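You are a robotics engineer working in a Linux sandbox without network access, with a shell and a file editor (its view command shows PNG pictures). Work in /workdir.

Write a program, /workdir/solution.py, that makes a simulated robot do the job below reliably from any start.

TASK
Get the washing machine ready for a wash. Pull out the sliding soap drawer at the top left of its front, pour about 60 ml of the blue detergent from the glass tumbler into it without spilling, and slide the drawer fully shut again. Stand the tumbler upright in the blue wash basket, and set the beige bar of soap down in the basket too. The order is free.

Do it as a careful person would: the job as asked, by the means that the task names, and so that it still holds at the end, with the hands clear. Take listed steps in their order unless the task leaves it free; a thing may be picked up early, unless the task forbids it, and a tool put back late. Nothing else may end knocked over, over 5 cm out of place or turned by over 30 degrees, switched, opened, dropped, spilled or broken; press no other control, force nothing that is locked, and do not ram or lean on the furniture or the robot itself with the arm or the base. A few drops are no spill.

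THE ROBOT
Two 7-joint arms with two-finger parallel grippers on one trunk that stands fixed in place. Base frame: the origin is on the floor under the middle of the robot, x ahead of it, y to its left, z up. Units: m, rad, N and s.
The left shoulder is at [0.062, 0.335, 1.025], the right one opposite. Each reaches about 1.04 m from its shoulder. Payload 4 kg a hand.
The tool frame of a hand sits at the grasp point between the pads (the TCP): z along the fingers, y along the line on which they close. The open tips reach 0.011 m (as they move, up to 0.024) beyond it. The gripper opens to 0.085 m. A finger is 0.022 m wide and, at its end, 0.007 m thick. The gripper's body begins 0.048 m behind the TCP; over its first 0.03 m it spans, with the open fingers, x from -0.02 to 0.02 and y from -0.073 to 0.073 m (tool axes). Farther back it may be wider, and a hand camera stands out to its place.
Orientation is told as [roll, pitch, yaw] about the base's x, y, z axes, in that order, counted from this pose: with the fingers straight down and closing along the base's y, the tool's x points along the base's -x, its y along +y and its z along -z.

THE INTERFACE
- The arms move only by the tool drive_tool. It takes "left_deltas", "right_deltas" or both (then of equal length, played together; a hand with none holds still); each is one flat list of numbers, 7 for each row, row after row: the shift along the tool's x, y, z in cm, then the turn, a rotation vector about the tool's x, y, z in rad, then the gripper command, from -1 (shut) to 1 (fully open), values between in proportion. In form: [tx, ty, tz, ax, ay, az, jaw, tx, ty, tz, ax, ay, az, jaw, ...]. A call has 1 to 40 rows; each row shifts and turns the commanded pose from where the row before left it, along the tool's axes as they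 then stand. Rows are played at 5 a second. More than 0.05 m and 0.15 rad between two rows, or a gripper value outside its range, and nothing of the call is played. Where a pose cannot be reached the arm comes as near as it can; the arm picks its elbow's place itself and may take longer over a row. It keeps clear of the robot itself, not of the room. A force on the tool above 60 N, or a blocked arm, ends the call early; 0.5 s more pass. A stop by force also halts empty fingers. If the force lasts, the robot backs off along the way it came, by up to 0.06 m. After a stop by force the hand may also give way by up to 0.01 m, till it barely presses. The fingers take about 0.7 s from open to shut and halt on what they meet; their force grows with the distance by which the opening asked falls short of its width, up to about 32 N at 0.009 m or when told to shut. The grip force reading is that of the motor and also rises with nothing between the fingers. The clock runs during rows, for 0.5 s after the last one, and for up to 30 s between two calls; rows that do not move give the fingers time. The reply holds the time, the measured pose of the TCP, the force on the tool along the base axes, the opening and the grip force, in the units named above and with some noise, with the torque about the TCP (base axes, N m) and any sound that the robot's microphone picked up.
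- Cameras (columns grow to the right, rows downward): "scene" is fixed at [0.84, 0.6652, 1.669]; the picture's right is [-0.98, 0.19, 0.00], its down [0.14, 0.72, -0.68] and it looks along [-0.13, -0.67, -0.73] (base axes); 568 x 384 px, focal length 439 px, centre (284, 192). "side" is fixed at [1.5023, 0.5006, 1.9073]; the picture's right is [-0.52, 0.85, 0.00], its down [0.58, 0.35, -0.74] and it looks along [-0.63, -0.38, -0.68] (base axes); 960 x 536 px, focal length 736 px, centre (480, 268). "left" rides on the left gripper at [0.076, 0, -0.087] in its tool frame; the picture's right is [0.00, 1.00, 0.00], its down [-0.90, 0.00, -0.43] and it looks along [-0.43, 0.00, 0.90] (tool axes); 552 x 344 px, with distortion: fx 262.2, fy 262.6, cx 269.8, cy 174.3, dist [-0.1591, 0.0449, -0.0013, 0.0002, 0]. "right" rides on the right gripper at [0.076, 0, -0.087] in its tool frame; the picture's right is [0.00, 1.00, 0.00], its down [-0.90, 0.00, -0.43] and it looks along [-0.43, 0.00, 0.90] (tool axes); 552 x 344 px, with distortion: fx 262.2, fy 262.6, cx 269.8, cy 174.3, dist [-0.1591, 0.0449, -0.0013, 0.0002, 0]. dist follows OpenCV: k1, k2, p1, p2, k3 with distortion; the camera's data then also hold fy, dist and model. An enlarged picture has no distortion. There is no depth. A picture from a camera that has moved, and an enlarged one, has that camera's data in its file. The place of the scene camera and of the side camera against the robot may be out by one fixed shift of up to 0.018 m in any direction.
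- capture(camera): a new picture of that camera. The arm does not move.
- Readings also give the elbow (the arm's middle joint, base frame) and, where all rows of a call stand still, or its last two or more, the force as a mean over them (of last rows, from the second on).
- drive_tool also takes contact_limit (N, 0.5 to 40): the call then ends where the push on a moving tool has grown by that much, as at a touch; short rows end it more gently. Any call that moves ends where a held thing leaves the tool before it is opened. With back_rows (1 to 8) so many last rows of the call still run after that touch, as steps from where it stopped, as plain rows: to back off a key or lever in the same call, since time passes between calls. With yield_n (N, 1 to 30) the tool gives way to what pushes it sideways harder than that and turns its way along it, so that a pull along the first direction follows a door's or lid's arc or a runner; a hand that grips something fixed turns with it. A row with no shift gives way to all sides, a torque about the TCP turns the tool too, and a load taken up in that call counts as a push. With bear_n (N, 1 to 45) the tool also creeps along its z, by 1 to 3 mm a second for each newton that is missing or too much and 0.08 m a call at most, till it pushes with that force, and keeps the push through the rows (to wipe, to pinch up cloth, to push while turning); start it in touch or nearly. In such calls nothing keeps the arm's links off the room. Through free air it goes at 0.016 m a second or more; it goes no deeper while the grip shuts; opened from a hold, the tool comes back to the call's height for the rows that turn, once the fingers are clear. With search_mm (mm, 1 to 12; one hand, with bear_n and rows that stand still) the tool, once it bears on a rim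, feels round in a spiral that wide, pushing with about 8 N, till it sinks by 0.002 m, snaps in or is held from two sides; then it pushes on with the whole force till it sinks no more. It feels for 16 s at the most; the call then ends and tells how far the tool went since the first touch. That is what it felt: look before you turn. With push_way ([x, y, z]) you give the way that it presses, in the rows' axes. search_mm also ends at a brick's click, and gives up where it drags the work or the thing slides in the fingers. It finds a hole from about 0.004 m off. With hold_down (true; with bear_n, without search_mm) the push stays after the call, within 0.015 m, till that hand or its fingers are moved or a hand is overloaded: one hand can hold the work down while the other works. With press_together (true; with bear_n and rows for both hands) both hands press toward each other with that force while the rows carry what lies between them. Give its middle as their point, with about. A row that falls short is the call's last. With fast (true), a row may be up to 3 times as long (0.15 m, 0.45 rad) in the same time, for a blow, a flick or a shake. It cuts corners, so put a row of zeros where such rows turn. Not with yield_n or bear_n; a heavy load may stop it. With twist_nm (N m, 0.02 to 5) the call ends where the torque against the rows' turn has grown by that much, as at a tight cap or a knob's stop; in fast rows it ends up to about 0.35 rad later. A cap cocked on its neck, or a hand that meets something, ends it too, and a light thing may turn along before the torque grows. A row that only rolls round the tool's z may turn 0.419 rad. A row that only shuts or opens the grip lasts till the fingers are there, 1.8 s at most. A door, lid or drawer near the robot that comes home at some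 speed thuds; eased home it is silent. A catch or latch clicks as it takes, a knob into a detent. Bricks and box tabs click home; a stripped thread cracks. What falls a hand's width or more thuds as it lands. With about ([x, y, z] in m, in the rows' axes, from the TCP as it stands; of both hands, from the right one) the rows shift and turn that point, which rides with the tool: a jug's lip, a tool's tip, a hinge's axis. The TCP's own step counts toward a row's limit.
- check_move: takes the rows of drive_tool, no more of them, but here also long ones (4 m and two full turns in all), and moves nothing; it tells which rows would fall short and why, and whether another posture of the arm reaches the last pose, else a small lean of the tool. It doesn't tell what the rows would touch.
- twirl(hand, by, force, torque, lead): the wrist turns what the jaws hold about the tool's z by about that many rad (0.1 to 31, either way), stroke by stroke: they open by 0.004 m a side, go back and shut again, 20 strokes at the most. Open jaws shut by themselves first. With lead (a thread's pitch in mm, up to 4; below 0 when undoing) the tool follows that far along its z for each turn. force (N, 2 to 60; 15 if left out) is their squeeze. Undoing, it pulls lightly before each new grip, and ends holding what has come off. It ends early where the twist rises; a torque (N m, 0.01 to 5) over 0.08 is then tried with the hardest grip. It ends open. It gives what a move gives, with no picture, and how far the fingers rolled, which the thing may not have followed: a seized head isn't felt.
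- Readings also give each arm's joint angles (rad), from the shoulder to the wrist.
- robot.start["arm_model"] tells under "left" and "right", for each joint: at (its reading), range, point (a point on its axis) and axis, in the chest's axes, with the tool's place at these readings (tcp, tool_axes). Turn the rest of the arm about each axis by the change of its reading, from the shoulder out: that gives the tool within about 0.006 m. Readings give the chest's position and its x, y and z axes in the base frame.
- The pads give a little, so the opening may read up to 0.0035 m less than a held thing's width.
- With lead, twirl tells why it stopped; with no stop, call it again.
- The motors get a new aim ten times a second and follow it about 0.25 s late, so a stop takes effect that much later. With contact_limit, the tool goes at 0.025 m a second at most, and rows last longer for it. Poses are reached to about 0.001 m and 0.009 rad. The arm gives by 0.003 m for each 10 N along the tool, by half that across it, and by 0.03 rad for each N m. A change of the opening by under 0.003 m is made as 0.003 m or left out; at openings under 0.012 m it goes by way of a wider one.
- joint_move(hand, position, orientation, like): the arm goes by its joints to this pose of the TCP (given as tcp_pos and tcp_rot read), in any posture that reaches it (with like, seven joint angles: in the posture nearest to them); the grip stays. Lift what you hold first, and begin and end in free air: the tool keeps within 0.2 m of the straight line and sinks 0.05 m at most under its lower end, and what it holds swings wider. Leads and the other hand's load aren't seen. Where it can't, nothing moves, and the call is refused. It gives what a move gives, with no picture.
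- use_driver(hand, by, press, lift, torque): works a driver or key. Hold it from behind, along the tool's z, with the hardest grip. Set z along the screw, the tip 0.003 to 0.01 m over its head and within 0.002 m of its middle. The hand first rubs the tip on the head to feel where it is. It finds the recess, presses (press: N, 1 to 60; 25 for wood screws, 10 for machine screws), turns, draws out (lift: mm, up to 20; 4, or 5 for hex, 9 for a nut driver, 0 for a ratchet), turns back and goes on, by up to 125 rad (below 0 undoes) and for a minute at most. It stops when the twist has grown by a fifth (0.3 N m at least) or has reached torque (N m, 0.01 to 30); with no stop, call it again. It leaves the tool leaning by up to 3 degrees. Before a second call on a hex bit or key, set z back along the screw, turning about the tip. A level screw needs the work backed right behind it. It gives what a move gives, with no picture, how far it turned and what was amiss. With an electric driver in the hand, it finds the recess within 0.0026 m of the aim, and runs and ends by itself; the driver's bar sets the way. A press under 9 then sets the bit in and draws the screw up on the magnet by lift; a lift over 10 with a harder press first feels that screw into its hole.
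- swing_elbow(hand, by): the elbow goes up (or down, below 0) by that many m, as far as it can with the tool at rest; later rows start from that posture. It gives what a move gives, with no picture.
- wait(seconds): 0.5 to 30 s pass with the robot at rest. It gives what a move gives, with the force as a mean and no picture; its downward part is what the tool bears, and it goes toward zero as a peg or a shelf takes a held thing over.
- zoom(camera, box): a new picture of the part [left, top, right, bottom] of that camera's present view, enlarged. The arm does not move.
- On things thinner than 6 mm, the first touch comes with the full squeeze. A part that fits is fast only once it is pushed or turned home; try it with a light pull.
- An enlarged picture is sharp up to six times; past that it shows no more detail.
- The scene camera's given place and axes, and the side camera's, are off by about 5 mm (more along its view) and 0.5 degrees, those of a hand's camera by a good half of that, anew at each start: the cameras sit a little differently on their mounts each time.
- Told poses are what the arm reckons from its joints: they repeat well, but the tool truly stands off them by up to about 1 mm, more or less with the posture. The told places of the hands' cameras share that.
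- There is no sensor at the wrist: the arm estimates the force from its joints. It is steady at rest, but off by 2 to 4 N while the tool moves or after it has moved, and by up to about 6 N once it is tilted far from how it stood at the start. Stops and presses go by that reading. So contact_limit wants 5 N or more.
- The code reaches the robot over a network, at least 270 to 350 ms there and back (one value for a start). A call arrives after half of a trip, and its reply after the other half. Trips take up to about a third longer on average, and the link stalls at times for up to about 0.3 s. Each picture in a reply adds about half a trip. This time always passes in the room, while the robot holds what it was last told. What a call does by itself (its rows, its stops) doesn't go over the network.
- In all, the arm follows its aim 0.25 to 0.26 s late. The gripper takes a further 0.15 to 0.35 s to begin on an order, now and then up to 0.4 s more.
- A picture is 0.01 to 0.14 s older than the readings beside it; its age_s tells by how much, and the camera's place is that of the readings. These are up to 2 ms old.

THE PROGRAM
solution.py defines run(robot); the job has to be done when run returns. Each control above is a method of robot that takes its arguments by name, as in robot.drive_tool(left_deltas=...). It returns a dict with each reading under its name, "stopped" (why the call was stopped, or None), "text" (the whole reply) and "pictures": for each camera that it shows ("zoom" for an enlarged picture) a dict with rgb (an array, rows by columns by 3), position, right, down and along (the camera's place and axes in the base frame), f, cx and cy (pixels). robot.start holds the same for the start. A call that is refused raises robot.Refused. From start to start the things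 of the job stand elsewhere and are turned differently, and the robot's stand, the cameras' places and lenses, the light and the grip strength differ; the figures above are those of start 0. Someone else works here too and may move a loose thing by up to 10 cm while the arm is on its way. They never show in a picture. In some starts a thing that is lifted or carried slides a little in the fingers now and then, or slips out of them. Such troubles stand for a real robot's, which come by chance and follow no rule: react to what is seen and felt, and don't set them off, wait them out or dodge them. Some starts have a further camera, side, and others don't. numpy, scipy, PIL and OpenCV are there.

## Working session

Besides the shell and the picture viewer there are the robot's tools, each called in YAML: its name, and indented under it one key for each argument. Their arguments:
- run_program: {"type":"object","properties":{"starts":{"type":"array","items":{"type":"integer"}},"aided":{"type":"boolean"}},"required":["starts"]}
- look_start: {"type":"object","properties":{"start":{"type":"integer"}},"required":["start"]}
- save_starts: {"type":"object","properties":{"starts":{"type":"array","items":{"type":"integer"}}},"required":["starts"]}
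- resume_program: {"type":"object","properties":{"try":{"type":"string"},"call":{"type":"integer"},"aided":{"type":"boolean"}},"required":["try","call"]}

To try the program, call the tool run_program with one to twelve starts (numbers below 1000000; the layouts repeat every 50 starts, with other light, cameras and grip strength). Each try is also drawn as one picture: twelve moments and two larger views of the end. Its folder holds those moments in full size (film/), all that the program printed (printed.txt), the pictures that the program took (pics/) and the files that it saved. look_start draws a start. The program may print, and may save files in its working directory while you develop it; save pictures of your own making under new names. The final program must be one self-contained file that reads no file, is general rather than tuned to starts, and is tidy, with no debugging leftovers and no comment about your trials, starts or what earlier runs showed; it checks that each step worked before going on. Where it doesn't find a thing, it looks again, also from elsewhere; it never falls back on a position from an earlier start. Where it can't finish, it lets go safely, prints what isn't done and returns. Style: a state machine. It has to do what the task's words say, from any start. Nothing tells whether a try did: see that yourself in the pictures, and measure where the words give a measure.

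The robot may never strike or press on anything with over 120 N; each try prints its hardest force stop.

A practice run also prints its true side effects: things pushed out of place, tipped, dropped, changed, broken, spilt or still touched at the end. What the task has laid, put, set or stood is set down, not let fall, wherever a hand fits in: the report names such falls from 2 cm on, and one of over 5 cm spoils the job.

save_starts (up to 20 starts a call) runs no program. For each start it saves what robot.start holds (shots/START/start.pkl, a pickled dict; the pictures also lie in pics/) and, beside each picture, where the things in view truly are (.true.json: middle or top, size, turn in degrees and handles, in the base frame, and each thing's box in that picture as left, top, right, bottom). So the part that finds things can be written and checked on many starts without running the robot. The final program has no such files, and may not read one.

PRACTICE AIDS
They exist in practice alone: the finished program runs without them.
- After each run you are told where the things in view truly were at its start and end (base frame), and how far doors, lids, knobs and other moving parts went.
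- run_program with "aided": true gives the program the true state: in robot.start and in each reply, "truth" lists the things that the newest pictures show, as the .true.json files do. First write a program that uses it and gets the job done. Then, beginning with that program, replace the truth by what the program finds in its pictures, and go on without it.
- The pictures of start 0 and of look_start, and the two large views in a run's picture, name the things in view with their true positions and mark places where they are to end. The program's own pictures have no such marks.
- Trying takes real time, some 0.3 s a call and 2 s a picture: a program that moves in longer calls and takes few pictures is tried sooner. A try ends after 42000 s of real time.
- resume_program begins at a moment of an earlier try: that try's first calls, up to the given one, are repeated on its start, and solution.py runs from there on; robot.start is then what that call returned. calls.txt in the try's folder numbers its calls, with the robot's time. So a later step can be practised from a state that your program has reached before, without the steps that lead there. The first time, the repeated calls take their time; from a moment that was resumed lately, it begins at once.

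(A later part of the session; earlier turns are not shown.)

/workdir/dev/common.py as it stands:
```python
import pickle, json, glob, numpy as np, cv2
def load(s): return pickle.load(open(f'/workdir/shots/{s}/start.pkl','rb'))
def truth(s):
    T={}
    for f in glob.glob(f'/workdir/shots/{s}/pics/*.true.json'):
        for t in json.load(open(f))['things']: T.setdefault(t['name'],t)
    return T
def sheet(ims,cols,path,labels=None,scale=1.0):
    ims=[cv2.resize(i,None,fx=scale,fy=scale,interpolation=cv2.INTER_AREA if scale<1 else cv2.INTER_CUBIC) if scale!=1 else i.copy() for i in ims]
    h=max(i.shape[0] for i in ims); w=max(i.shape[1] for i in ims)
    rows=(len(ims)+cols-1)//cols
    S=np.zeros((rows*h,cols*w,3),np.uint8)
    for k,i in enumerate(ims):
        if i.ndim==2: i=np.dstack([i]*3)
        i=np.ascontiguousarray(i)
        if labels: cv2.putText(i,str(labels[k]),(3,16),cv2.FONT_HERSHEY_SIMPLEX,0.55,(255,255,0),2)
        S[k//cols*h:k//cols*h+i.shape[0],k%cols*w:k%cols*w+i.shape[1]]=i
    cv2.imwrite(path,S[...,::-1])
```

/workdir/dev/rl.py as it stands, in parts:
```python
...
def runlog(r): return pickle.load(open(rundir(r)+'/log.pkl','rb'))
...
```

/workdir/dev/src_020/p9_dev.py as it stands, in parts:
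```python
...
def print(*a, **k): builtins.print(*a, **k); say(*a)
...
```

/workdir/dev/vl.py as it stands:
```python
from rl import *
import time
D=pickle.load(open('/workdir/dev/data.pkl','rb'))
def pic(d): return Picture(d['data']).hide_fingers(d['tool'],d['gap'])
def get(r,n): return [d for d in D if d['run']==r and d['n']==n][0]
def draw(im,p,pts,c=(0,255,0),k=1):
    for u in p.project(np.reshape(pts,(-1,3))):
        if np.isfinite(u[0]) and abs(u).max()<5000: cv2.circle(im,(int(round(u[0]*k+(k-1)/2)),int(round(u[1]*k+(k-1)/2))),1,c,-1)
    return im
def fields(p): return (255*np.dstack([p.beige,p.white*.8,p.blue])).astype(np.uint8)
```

```bash
cd /workdir; cat src/p3_ways.py
```

```text
# --------------------------------------------------------------------------- detergent

def inner_radius(height):
    return np.interp(height, (0, TUMBLER_HEIGHT), TUMBLER_RADII) - TUMBLER_WALL


def volume_ml(level):
    """What the upright tumbler holds up to a level over its foot."""
    heights = np.linspace(TUMBLER_FLOOR, level, 100)
    return 1e6 * np.trapezoid(np.pi * inner_radius(heights) ** 2, heights)


def retained_ml(tilt, head=LIP_HEAD):
    """What stays in the tumbler at a tilt, standing `head` over the lip."""
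    heights = np.linspace(TUMBLER_FLOOR, TUMBLER_HEIGHT, 200)
    radius = inner_radius(heights)
    shore = radius[-1] - (TUMBLER_HEIGHT - heights) / np.tan(tilt) - head / np.sin(tilt)
    cut = np.clip(shore / radius, -1, 1)
    return 1e6 * np.trapezoid(radius ** 2 * (np.arccos(cut) - cut * np.sqrt(1 - cut ** 2)), heights)


def tilt_to_keep(ml, head=LIP_HEAD):
    low, high = 5 * DEG, 100 * DEG
    ml = np.clip(ml, retained_ml(high, head) + 0.01, retained_ml(low, head) - 0.01)
    return brentq(lambda tilt: retained_ml(tilt, head) - ml, low, high)


# --------------------------------------------------------------------------- ways of doing the steps

def tumbler_spheres():
    return np.array([(0, 0, 0.01, 0.028, 0.02), (0, 0, 0.045, 0.03, 0.02), (0, 0, 0.08, 0.033, 0.02)])


def soap_spheres(size):
    return np.array([(sx * (size[0] / 2 - 0.008), sy * (size[1] / 2 - 0.008), z, 0.01, 0.02)
                     for sx in (-1, 0, 1) for sy in (-1, 1) for z in (0.008, size[2] - 0.008)])


def carried(spheres, in_hand):
    """A thing's spheres in the tool frame, given the thing's pose there."""
    return np.column_stack([apply(in_hand, spheres[:, :3]), spheres[:, 3:]])


def tumbler_grip(dip):
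    """The tool in the tumbler's frame: the steeper the fingers, the nearer the rim."""
    height = np.interp(dip, np.array([25, 35, 45]) * DEG, (0.052, 0.068, 0.073))
    return shift(z=height) @ pointing(0.0, dip) @ shift(z=-0.005)


def soap_grip(size, dip, rear, depth):
    """The tool in the soap's frame, `rear` behind its middle and `depth` under its top."""
    return shift(-rear, 0, size[2] - depth) @ pointing(0.0, dip)


def handle_grip(skew, dip, camera_side):
    """Fingers that close up and down, their pads' ends at the handle's height."""
    return shift(z=HANDLE_Z) @ pointing(skew, dip) @ turn("z", camera_side * np.pi / 2) @ shift(z=-0.014)


def tips_x(tool, gap):
    """How far along x the finger tips reach."""
    corners = [(x, y * (gap / 2 + 0.007), tip_reach(gap)) for x in (-0.011, 0.011) for y in (-1, 1)]
    return apply(tool, corners)[..., 0].max(-1)


def with_tips_at(x, tool, gap):
    return shift(x - tips_x(tool, gap)) @ tool


class Ways:
    """The possible ways of each step, as key poses of the tool with a cost for each."""

    def __init__(self, mover, world):
        self.mover, self.world = mover, world

    def headings(self, step, spread=100):
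        return yaw_of(self.world.machine) + np.arange(-spread, spread + 1, step) * DEG

    def rest(self, hand):
        """Poses beside the shoulder, away from the work."""
        shoulder = self.mover.arms[hand].shoulder
        o = options(heading=np.sign(shoulder[1]) * np.arange(-20, 111, 10) * DEG, out=(0.26, 0.32), z=(1.2, 1.3))
        poses = planar(*shoulder[:2], o.heading, o.z) @ shift(o.out) @ pointing(0.0, 70 * DEG)
        work = apply(self.world.machine, [(-0.2, 0, 0), (0.1, -0.35, 0), (0.35, -0.2, 0)])
        away = norm(place_of(poses)[:, None, :2] - work[:, :2]).min(1)
        return sequence(poses), 8 * shortfall(away, 0.55) + 0.2 * o.heading ** 2

    def views(self, points, distances, elevations, camera, dip=None):
        """Ways to look at the points with a camera at this place in the tool frame; the fingers at `dip`, if given.

        Gives the keys, their cost, the camera's places, and which of the points each shows.
        """
        o = options(heading=self.headings(15, 120), distance=distances,
                    elevation=np.array(elevations) * DEG, lean=np.array([5, 15, 25]) * DEG)
        middle = points.mean(0)
        eyes = place_of(planar(*middle[:2], o.heading, middle[2]) @ turn("y", o.elevation) @ shift(-o.distance))
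        dips = o.elevation - o.lean if dip is None else dip
        poses = shift(*eyes.T) @ pointing(o.heading, dips) @ shift(*-place_of(camera))
        local = apply(inv(poses @ camera), points)
        order = (o.distance != distances[0]) + 1.0 * (o.elevation != elevations[0] * DEG)
        return sequence(poses), 0.3 * order, eyes, in_plain_view(local)

    # ---- basket

    def basket_options(self, grips, grip_cost, thing, hand_shape, hands, skip):
        """Where a thing can stand in the basket, held by any of `grips` (tool poses in its frame).

        Gives arrays: the thing's pose, the grip's number, the cost, and the cost without the reach.
        """
        o = options(x=np.arange(-7, 8) * 0.015, y=np.arange(-5, 6) * 0.014, heading=self.headings(10))
        spots = place_of(self.world.basket @ shift(o.x, o.y, BASKET_FLOOR))
        poses = planar(spots[:, 0], spots[:, 1], o.heading, spots[:, 2])
        clear = self.world.things_distance(apply(poses, thing[:, :3]), skip) - thing[:, 3]
        room = self.mover.crowding(clear[:, None], thing[:, 4])
        aslant = {hand: 0.3 * wrap(o.heading - bearing(self.mover.arms[hand].shoulder, spots)) ** 2
                  for hand in hands}
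        found = []
        for number, grip in enumerate(grips):
            if min([f[2] + 0.5 for f in found], default=1e9) < grip_cost[number]:
                continue
            tools = sequence(poses @ grip)
            reach = np.min([self.mover.reach_cost(hand, tools) + aslant[hand] for hand in hands], 0)
            cost = room + reach + grip_cost[number]
            fit = np.flatnonzero(np.isfinite(cost))
            if len(fit):
                cost[fit] += self.mover.hand_cost(tools[fit], hand_shape, skip)
                found += [(poses[i], number, cost[i], cost[i] - reach[i]) for i in fit if np.isfinite(cost[i])]
        if not found:
            raise NoWay("no place in the basket is within reach")
        return [np.array(column) for column in zip(*found)]

    @staticmethod
    def best_of_each(groups, cost, count):
        order = np.argsort(cost)
        return np.concatenate([order[groups[order] == g][:count] for g in np.unique(groups)])

    @staticmethod
    def over_basket(thing, tool, back):
        """The tool pose from which a thing goes down to its place, drawn `back` from it."""
        rise = BASKET_HEIGHT - BASKET_FLOOR + 0.025
        return shift(-back * thing[..., 0, 0], -back * thing[..., 1, 0], rise) @ tool

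    def tumbler_options(self, hands=HANDS, grips=None):
        """The grips, and where they can stand the tumbler in the basket.  One far under the rim holds best."""
        grips = tumbler_grip(np.array([27, 32, 38, 45, 55, 65]) * DEG) if grips is None else grips
        cost = 25 * (grips[:, 2, 3] - grips[:, 2, 3].min())
        shape = hand_spheres(FULL_GAP, 0.06)
        return grips, self.basket_options(grips, cost, tumbler_spheres(), shape, hands, ("tumbler",))

    def tumbler_room(self, soap_poses):
        """For each pose of the soap in the basket, the cost of the best place that it leaves the tumbler."""
        soap, self.world.soap = self.world.soap, None
        try:
            poses, _, cost, _ = self.tumbler_options()[1]
        finally:
            self.world.soap = soap
        order = np.argsort(cost)
        spots, first = np.unique(place_of(poses[order]).round(4), axis=0, return_index=True)
        half = np.array(self.world.soap_size) / 2
        clear = box_distance(apply(inv(soap_poses), spots), -half, half) - TUMBLER_RADII[1]
        return np.where(clear < 0.008, 9, cost[order][first] + 3 * shortfall(clear, 0.035)).min(1)

    def soap_options(self, grips, grip_cost, hands):
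        """Ways to lay the soap down: on the floor or, at the end of the reach, just over it."""
        size = self.world.soap_size
        o = options(short=np.arange(4), grip=np.arange(len(grips)))
        raised = shift(z=np.array([0, 0.007, 0.014, 0.03])[o.short]) @ grips[o.grip]
        shape = hand_spheres(size[1] + 0.02, size[1])
        poses, which, cost, own = self.basket_options(
            raised, grip_cost[o.grip] + np.array([0, 2, 3, 12])[o.short], soap_spheres(size), shape, hands, ("soap",))
        left = self.tumbler_room(poses)
        best = self.best_of_each(which, cost + left, max(12, 300 // len(np.unique(which))))
        return poses[best], poses[best] @ raised[which[best]], o.grip[which[best]], (own + left)[best]

    @staticmethod
    def pick_up(take):
        """Keys: stand off, near, grip, lifted."""
        return [shift(z=0.04) @ take @ shift(z=-0.115), take @ shift(z=-0.075), take,
                shift(z=BASKET_HEIGHT + 0.025) @ take]

    def soap_takes(self):
        """Grips from either end of the soap: the grips, their cost, and the tool poses (2, n)."""
        size = self.world.soap_size
        o = options(dip=np.array([45, 55, 38, 65, 75, 32]) * DEG, rear=(0.0, size[0] / 2 - 0.025), depth=(0.01, 0.002))
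        grips = soap_grip(size, o.dip, o.rear, o.depth)
        return grips, 15 * o.rear + 60 * (0.01 - o.depth), self.world.soap @ turn("z", [[0], [np.pi]]) @ grips

    def soap_move(self):
        """Keys: picking up, over the basket, down."""
        grips, grip_cost, takes = self.soap_takes()
        shape = hand_spheres(FULL_GAP, self.world.soap_size[1])
        keys, costs = [], []
        for hand in HANDS:
            rated = self.mover.rate(hand, sequence(*self.pick_up(takes)), shape, ("soap",)).reshape(2, -1)
            try:
                poses, down, grip, cost = self.soap_options(grips, grip_cost + rated.min(0), (hand,))
            except NoWay:
                continue
            o = options(spot=np.arange(len(poses)), end=(0, 1), back=(0.0, 0.04))
            grip = grip[o.spot]
            over = self.over_basket(poses[o.spot], poses[o.spot] @ grips[grip], o.back)
            swing = wrap(yaw_of(self.world.soap) + np.pi * o.end - yaw_of(poses[o.spot]))
            cost = cost[o.spot] + rated[o.end, grip] - 1.5 * rated.min(0)[grip] + 0.1 * swing ** 2 + 3 * o.back
            keys.append(sequence(*self.pick_up(takes[o.end, grip]), over, down[o.spot]))
            costs.append([cost + (0 if h == hand else np.inf) for h in HANDS])
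        if not keys:
            raise NoWay("no hand can take the soap to the basket")
        return np.concatenate(keys), np.concatenate(costs, 1)

    def soap_drop_off(self, hand, grip):
        """Keys: over the basket, down."""
        poses, down, _, cost = self.soap_options(grip[None], np.zeros(1), (hand,))
        o = options(spot=np.arange(len(poses)), back=(0.0, 0.04))
        over = self.over_basket(poses[o.spot], poses[o.spot] @ grip, o.back)
        return sequence(over, down[o.spot]), cost[o.spot] + 3 * o.back

    def tumbler_move(self):
        """Keys: picking up, over the basket, down."""
        grips, (poses, which, cost, own) = self.tumbler_options()
        best = self.best_of_each(which, cost, 8)
        o = options(spot=best, heading=self.headings(15, 105), back=(0.0, 0.04))
        take = self.world.tumbler @ turn("z", o.heading) @ grips[which[o.spot]]
        down = poses[o.spot] @ grips[which[o.spot]]
        keys = sequence(*self.pick_up(take), self.over_basket(poses[o.spot], down, o.back), down)
        return keys, own[o.spot] + 0.3 * wrap(o.heading - yaw_of(poses[o.spot])) ** 2 + 3 * o.back

    def tumbler_drop_off(self, hand, grip):
        """Keys: over the basket, down."""
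        poses, which, cost, own = self.tumbler_options((hand,), grip[None])[1]
        o = options(spot=self.best_of_each(which, cost, 200), back=(0.0, 0.04))
        down = poses[o.spot] @ grip
        return sequence(self.over_basket(poses[o.spot], down, o.back), down), own[o.spot] + 3 * o.back

    def basket_move(self, name):
        return self.soap_move() if name == "soap" else self.tumbler_move()

    def mere_pick_up(self, name):
        """Keys: stand off, near, grip, lifted a little."""
        if name == "soap":
            _, cost, takes = self.soap_takes()
            cost = np.tile(cost, 2)
        else:
            o = options(heading=self.headings(15, 105), dip=np.array([20, 26, 38]) * DEG)
            takes, cost = self.world.tumbler @ turn("z", o.heading) @ tumbler_grip(o.dip), o.dip
        return sequence(*self.pick_up(takes)[:3], shift(z=0.025) @ takes), cost

    # ---- drawer

    def drawer_pull(self):
        """Keys: high, before the handle, grip, pulled, off, high."""
        o = options(skew=np.arange(-48, 49, 12) * DEG, dip=np.array([0, 10, 16, 22]) * DEG, side=(1, -1),
                    out=(0.17, 0.15, 0.13))
        grip = with_tips_at(TOP_X[0] - 0.004, handle_grip(o.skew, o.dip, o.side), 0.03)
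        keys = [shift(-0.09, 0, 0.2), shift(-0.05), shift(), shift(-o.out),
                shift(-o.out - 0.035), shift(-o.out - 0.035, 0, 0.2)]
        cost = 0.9 * o.skew ** 2 + 3 * o.dip + 25 * (0.17 - o.out)
        return sequence(*(self.world.machine @ key @ grip for key in keys)), cost, o

    def drawer_push(self):
        """Keys: high, before the open handle, shut, off, high."""
        o = options(skew=np.arange(-48, 49, 12) * DEG, dip=np.array([0, 15, 30, 40]) * DEG, side=(1, -1))
        grip, out = with_tips_at(0.0, handle_grip(o.skew, o.dip, o.side), 0.0), self.world.drawer_out
        keys = [shift(-out - 0.02, 0, 0.2), shift(-out - 0.02), shift(), shift(-0.04), shift(-0.07, 0, 0.2)]
        return sequence(*(self.world.machine @ key @ grip for key in keys)), 0.7 * o.skew ** 2 + o.dip, o

    # ---- pouring

    def pouring(self, heading, azimuth, tilt):
        """The tumbler tilted over the main compartment, its lip `azimuth` round from its heading."""
        x = (DRAWER_BOX_X - self.world.drawer_out + TOP_X[0]) / 2
        target = place_of(self.world.machine @ shift(x, MAIN_COMPARTMENT_Y))
        z = DRAWER_TOP + 0.02 + TUMBLER_HEIGHT * np.cos(tilt) + 0.03 * np.clip(1 - tilt / (30 * DEG), 0, 1)
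        return (planar(*target[:2], heading + azimuth, z) @ shift(-0.006) @ turn("y", tilt)
                @ shift(-TUMBLER_RADII[1], 0, -TUMBLER_HEIGHT) @ turn("z", -azimuth))

    def pour_keys(self, o, grip, tilt):
        along_drawer = wrap(o.heading + o.azimuth - yaw_of(self.world.machine))
        cost = np.where(np.abs(along_drawer) > 76 * DEG, np.inf, 0.4 * along_drawer ** 2 + o.azimuth ** 2)
        return [self.pouring(o.heading, o.azimuth, t) @ grip for t in np.linspace(0, tilt + 5 * DEG, 5)], cost

    def pour_move(self, tilt):
        """Keys: stand off, near, grip, lifted, then from upright over the drawer to beyond the tilt."""
        o = options(take=self.headings(15, 105), dip=np.array([20, 14, 26]) * DEG,
                    heading=self.headings(15, 105), azimuth=np.array([0, 20, -20, 40, -40, 60, -60]) * DEG)
        grip = tumbler_grip(o.dip)
        take = self.world.tumbler @ turn("z", o.take) @ grip
        tilted, cost = self.pour_keys(o, grip, tilt)
        keys = sequence(shift(z=0.05) @ take @ shift(z=-0.12), take @ shift(z=-0.08), take,
                        shift(z=0.025) @ take, *tilted)
        aslant = np.min([wrap(o.take - bearing(arm.shoulder, place_of(self.world.tumbler))) ** 2
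                         for arm in self.mover.arms.values()], 0)
        return keys, cost + 0.4 * wrap(o.take - o.heading) ** 2 + 0.3 * aslant + 1.5 * np.abs(o.dip - 20 * DEG)

    def pour_from_here(self, hand, grip, tilt):
        """Keys: from upright over the drawer to beyond the tilt."""
        o = options(heading=self.headings(7.5, 105), azimuth=np.arange(-60, 61, 10) * DEG)
        tilted, cost = self.pour_keys(o, grip, tilt)
        swing = wrap(o.heading - yaw_of(self.mover.aim[hand] @ inv(grip)))
        return sequence(*tilted), cost + 0.4 * swing ** 2, o

    # ---- putting aside

    def onto_the_top(self, thing):
        """The pose of a held thing, brought upright over the nearest part of the machine's top."""
        x, y, z = place_of(inv(self.world.machine) @ thing)
        spot = place_of(self.world.machine @ shift(max(x, 0.08), np.clip(y, -0.42, 0.04)))
        return planar(*spot[:2], yaw_of(thing), max(z, TOP + 0.025))

    def set_aside(self, hand, grip):
        """Keys: onto the top, level to a spot that suits the hand nearest the basket, just over it, down, off."""
        onto = self.onto_the_top(self.mover.aim[hand] @ inv(grip))
        o = options(x=np.arange(0.09, 0.26, 0.025), y=np.arange(-0.41, 0.05, 0.03), heading=self.headings(15, 105))
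        spots = place_of(self.world.machine @ shift(o.x, o.y, TOP))
        down = shift(*spots.T) @ turn("z", o.heading) @ grip
        shoulders = [arm.shoulder for arm in self.mover.arms.values()]
        away = norm((spots - min(shoulders, key=lambda at: norm(at - place_of(self.world.basket))))[:, :2])
        cost = (1.5 * norm((spots - place_of(onto))[:, :2]) + 0.3 * wrap(o.heading - yaw_of(onto)) ** 2
                + 2 * shortfall(o.x, 0.14) + 3 * shortfall(self.world.basket_distance(spots + (0, 0, 0.09))[1], 0.09)
                + 4 * shortfall(0.9 - away, 0.17) + 4 * shortfall(away - 0.35, 0.2))
        high, over = shift(z=onto[2, 3] - TOP) @ down, shift(z=0.025) @ down
        return sequence(onto @ grip, high, over, down, shift(z=0.04) @ down @ shift(z=-0.09)), cost
```

View /workdir/runs/023_start101/film.png

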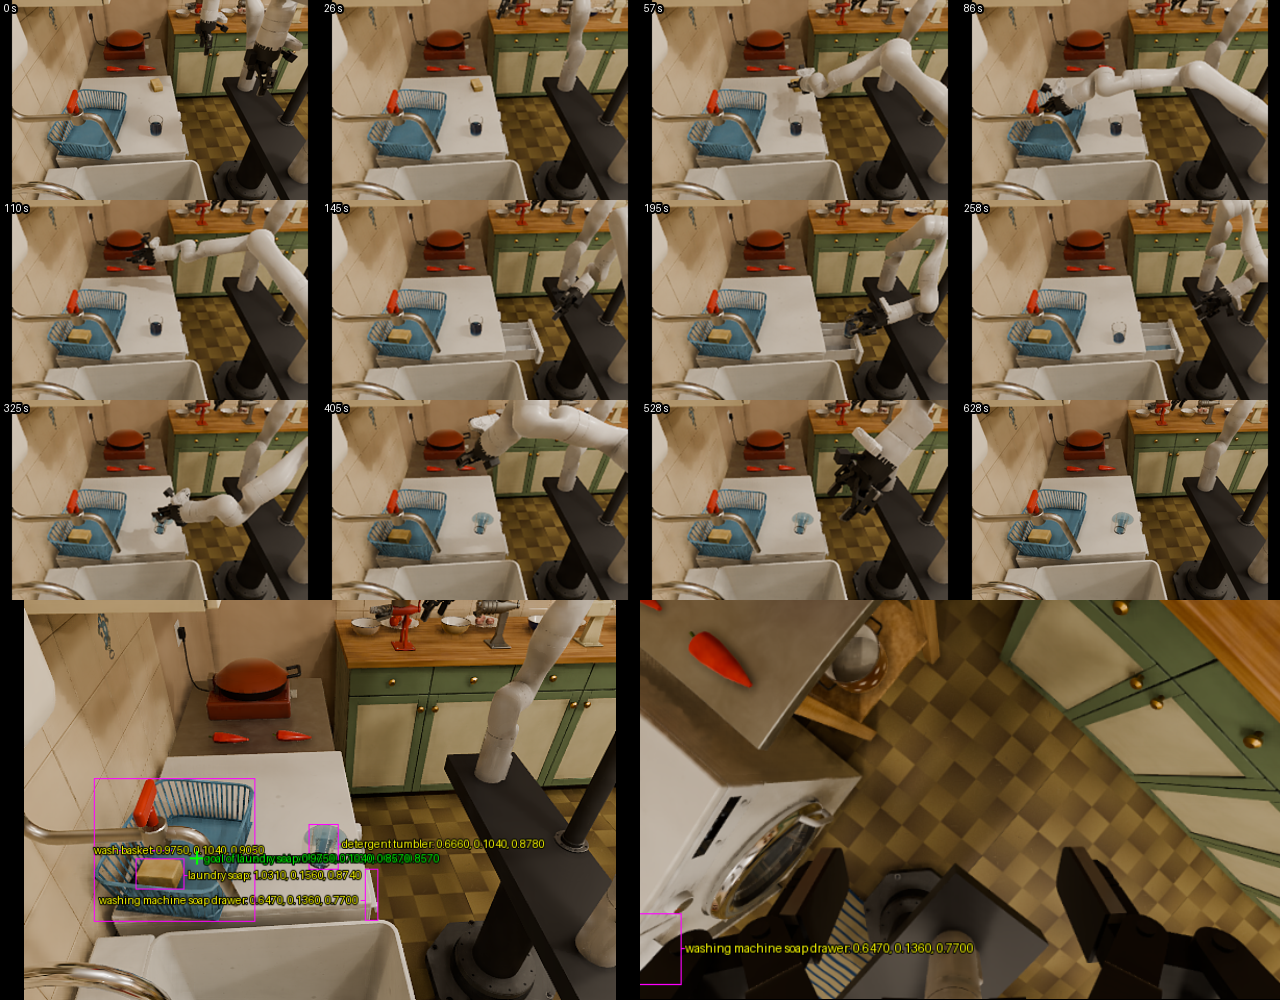

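```bash
cd /workdir; grep -n "take_for_basket" -A14 runs/023_start101/detail.txt | sed -n 16,50p | cut -c1-200; sed -n '118,132p' runs/023_start101/calls.txt | cut -c1-200; cat dev/x3.py; cat dev/rl.py
```

```text
--
69:== #108 t=284 wall=2440 take_for_basket
70-   plan left cost 4.0 hd -45 dip 32
71-   #116 tumbler [0.685 0.182] 0 moved 5 [ 0.86  0.   -1.12]
72-   #116 basket none [40. 55. 75.  2.]
73-   #118 tumbler [0.685 0.183] 0 moved 0 [ 0.9   0.   -1.25]
74-   #120 tumbler [0.685 0.182] 0 moved 0 [ 0.95  0.   -1.38]
75-   #123 in hand [-1. -2.  2.] [0.97 0.27] gap 0.0608 F 35
76-   #125 in hand [ 0.  1. -0.] [0.97 0.  ] gap 0.0608 F 36
77-   #126 t=322 stop: stopped in row 8 (left hand): the held thing left the tool; the comman F=[-1.3, -0.6, -1.6]
78:take_for_basket: the tumbler has slipped from the fingers
79-== #127 t=323 wall=2560 recover
80-== #129 t=327 wall=2577 find_things
81-   #130 basket [0.98  0.103] 78 moved 7 [ 72. 100.  92.  -1.]
82-   #131 tumbler none [-0.02  0.    0.23  0.39 -2.25]
83-   plan left cost 0.3 hd -45 dip 35
84-   #135 tumbler none [0.09 0.   0.15 0.35 6.13]
85-   plan right cost 0.4 hd 30 dip 35
86-   #142 tumbler none [ 0.08  0.06  0.13  0.8  -1.13]
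87-   plan left cost 2.4 hd -15 dip 45
88-   #149 tumbler none [-0.03  0.    0.19  0.45 -8.62]
89-   plan right cost 2.2 hd 60 dip 35
90-   #156 tumbler none [0.01 0.   0.27 0.91 0.75]
91-find_things: not to be found: tumbler
92-== #156 t=382 wall=2661 recover
118 308.2 s capture
119 310.4 s drive_tool
120 310.8 s capture
121 314.2 s drive_tool
122 316.2 s drive_tool
123 316.5 s capture
124 318.4 s drive_tool
125 318.8 s capture
126 321.5 s drive_tool
127 323.4 s wait
128 325.0 s drive_tool
129 327.1 s drive_tool
130 327.4 s capture
131 330.0 s zoom
132 332.8 s joint_move
from vl import *
def look(r,ns):
    out=[]
    for e,p in pics_of(r,lambda e:e['n'] in ns):
        im=cv2.resize(p['rgb'],(552,344)); cv2.putText(im,f"{r} #{e['n']}",(4,16),0,.5,(0,255,0),1); out.append(im)
    return out
ims=[]
for a in sys.argv[1:]:
    r,ns=a.split(':'); ims+=look(r,[int(n) for n in ns.split(',')])
ims+=[ims[0]*0]*(-len(ims)%3)
cv2.imwrite('a.png',np.vstack([np.hstack(ims[i:i+3]) for i in range(0,len(ims),3)])[...,::-1])
import sys,pickle,glob,warnings
from common import *
warnings.simplefilter('ignore')
exec(''.join(open(f'/workdir/src/{n}.py').read() for n in ('p0_head','p1_arm','p2_vision','p3_ways')))
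np.set_printoptions(precision=3,suppress=True,linewidth=200)
def rundir(r): return glob.glob(f'/workdir/runs/{int(r):03d}_*')[0] if isinstance(r,int) else glob.glob('/workdir/runs/%03d_start%s'%(int(r.split('_')[0]),r.split('_')[1]))[0]
def runlog(r): return pickle.load(open(rundir(r)+'/log.pkl','rb'))
class Fake:
    def __init__(s,st): s.start=st
def state_at(r,n):
    L=runlog(r); e=[e for e in L['log'] if e['n']==n][0]; w=World(); vars(w).update(e['world']); m=Mover(Fake(L['start']),w); m.reading=e['reading']; m.aim={h:m.pose(h) for h in HANDS}
    return L,e,w,m
def pics_of(r,pred=lambda e:True):
    L=runlog(r); files=sorted(f for f in glob.glob(rundir(r)+'/pics/*.png') if '/000_' not in f); out=[]
    es=[e for e in L['log'] if e['call'] in('capture','zoom')]
    assert len(es)==len(files),(len(es),len(files))
    for e,f in zip(es,files):
        if pred(e): out.append((e,dict(list(e['pics'].values())[0],rgb=np.ascontiguousarray(cv2.imread(f)[...,::-1]))))
    return out
```

```bash
cd /workdir; cat src/p9_dev.py; grep -n DEBUG src/p[0-4]*.py | head -20; ls runs | grep -E "start60$"
```

```text
# ------------- development only
import pickle, time, traceback, sys
np.set_printoptions(precision=4, suppress=True, linewidth=200)
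import builtins
DETAIL = open('detail.txt', 'w')
def say(*a): builtins.print(*a, file=DETAIL, flush=True)
def print(*a, **k): builtins.print(*a, **k); say(*a)
T0 = time.time()
JOB = []; LOG = []; STATE = ['']
class Spy:
    def __init__(s, r):
        s.r, s.start, s.Refused, s.n = r, r.start, r.Refused, 0; s.last = r.start
    def __getattr__(s, name):
        def call(**kw):
            try: rep = getattr(s.r, name)(**kw)
            except s.Refused as e:
                print('   REFUSED', name, e); raise
            s.n += 1
            if 'left_tcp_pos' in rep: s.last = rep
            j = JOB[0]; h = j.hand or 'left'
            if rep.get('stopped'): (say if 'as was asked' in rep['stopped'] else print)(f"   #{s.n} t={rep['t']:.0f} stop: {rep['stopped'][:70]} F={rep[h+'_contact_force']}")
            if rep.get('heard'): say(f'   #{s.n} heard', rep['heard'])
            f = sys._getframe(1); stack = []
            while f: stack.append(f.f_code.co_name); f = f.f_back
            w = j.world
            LOG.append(dict(n=s.n, wall=time.time() - T0, call=name, kw=kw, state=STATE[0], stack=stack[:6], hand=j.hand, held=j.held and dict(vars(j.held)),
                world={k: v for k, v in vars(w).items()}, reading={k: v for k, v in s.last.items() if k not in ('pictures', 'truth', 'arm_model')}, text=rep.get('text'), truth=rep.get('truth'),
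                pics={k: {a: b for a, b in p.items() if a != 'rgb'} for k, p in rep.get('pictures', {}).items()}))
            return rep
        return call
def run(robot):
    spy = Spy(robot); job = Job(spy); JOB.append(job)
    def wrap_state(name):
        fn = getattr(job, name)
        def w():
            STATE[0] = name
            if name not in ('choose', 'begin'): say(f"== #{spy.n} t={spy.last['t']:.0f} wall={time.time() - T0:.0f} {name}")
            return fn()
        setattr(job, name, w)
    for name in STATES: wrap_state(name)
    plan = job.mover.plan
    def loud(*a, **k):
        t = time.process_time(); p = plan(*a, **k); z = p.keys[min(2, len(p.keys) - 1)][:3, 2]
        say(f"   plan {p.hand} cost {p.cost:.1f} hd {(np.arctan2(z[1], z[0]) - yaw_of(job.world.machine)) / DEG:.0f} dip {-np.arcsin(z[2]) / DEG:.0f}"); return p
    job.mover.plan = loud
    push = job.push_handle
    def loud_push(*a):
        x = push(*a); say(f"   touch {x} tips at {job.tips_x():.4f}"); return x
    job.push_handle = loud_push
    find = job.find
    def loud_find(name, *a, **k):
        DEBUG.clear(); x = find(name, *a, **k); p = getattr(job.world, name)
        say(f"   #{spy.n} {name} " + ('none' if x is None else f"{place_of(p)[:2].round(3)} {yaw_of(p) / DEG:.0f} moved {1000 * x:.0f}"), DEBUG[-1].round(2) if DEBUG else ''); return x
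    job.find = loud_find
    seen = job.seen_in_hand
    def loud_seen():
        DEBUG.clear(); x = seen()
        say(f"   #{spy.n} in hand", None if x is None else (1000 * (x - job.held.seen)).round(), DEBUG[-1].round(2) if DEBUG else '', f"gap {job.mover.gap(job.hand):.4f} F {job.mover.grip_force(job.hand):.0f}"); return x
    job.seen_in_hand = loud_seen
    for fname in ('find_machine', 'find_machine_roughly'):
        def loud_m(*a, fn=globals()[fname], fname=fname):
            DEBUG.clear(); p = fn(*a); say(f"   #{spy.n} {fname}", None if p is None else f"{place_of(p)[:2].round(3)} {yaw_of(p) / DEG:.1f}", np.round(DEBUG[-1], 2) if DEBUG else ''); return p
        globals()[fname] = loud_m
    try: job.run()
    except Exception: traceback.print_exc(file=sys.stdout)
    print(f"== end #{spy.n} t={spy.last['t']:.0f} wall={time.time() - T0:.0f}")
    pickle.dump(dict(log=LOG, start={k: v for k, v in robot.start.items()}), open('log.pkl', 'wb'))
STATES = 'choose begin survey measure_machine find_things finish recover give_up take_for_basket bring_nearer stow open_drawer shut_drawer take_to_pour pour gauge gauge_from_afar'.split()
src/p2_vision.py:206:    DEBUG.append([score] + [max([0] + [f[1] for f in fits if apart(f[0], pose)[0] > 0.08 or apart(f[0], pose)[1] > 0.3])])
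src/p2_vision.py:230:    DEBUG.append(np.r_[scorer(0.006)(pose[None]).ravel(), 1000 * pose[2, 3]])
src/p2_vision.py:282:    DEBUG.append(np.r_[scores.max(), 100 * np.isfinite(on).mean(), 100 * known_mean(on), 1000 * (pose[2, 3] - TOP)].round())
src/p2_vision.py:347:    DEBUG.append(np.r_[np.reshape([f[1] for f in fits], (-1, 2)).max(1), 0])
src/p2_vision.py:355:    DEBUG.append(np.array([score]))
src/p2_vision.py:392:    DEBUG.append(np.array([max(f[1] for f in fits), max([0] + [f[1] for f in fits if apart(f[0], max(fits, key=lambda fit: fit[1])[0])[0] > 0.012])]))
src/p2_vision.py:424:            DEBUG_first = score
src/p2_vision.py:427:            DEBUG[-1] = np.r_[DEBUG[-1], DEBUG_first, contrast.max()]
src/p2_vision.py:429:        DEBUG[-1] = np.r_[DEBUG[-1], 1000 * height]
src/p2_vision.py:451:    DEBUG.append((rim, score, levels, scores))
src/p2_vision.py:463:DEBUG=[]; SZ=3
016_start60
017_start60
```

```bash
cd /workdir/dev; python x3.py 23_101:123,125,130 && python - <<'E'
from rl import *
L=runlog('23_101')
for e in L['log']:
    if 121<=e['n']<=128:
        r=e['reading']; print(e['n'],e['call'],r['t'],r['left_tcp_pos'],r['left_finger_gap'],r['left_gripper_force'],r.get('heard'),(r.get('stopped') or '')[:60])
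E
```

```text
121 drive_tool 314.2 [0.6815, 0.1853, 0.9155] 0.0851 0.0 None 
122 drive_tool 316.2 [0.6818, 0.1856, 0.9158] 0.0608 35.3 None 
123 capture 316.2 [0.6818, 0.1856, 0.9158] 0.0608 35.3 None 
124 drive_tool 318.4 [0.6816, 0.1855, 0.931] 0.0608 36.4 None 
125 capture 318.4 [0.6816, 0.1855, 0.931] 0.0608 36.4 None 
126 drive_tool 321.5 [0.6817, 0.1857, 1.0279] 0.0232 1.6 None stopped in row 8 (left hand): the held thing left the tool; 
127 wait 323.4 [0.6816, 0.1859, 1.0277] 0.0 28.9 None 
128 drive_tool 325.0 [0.6816, 0.1859, 1.0278] 0.03 0.0 None 
```

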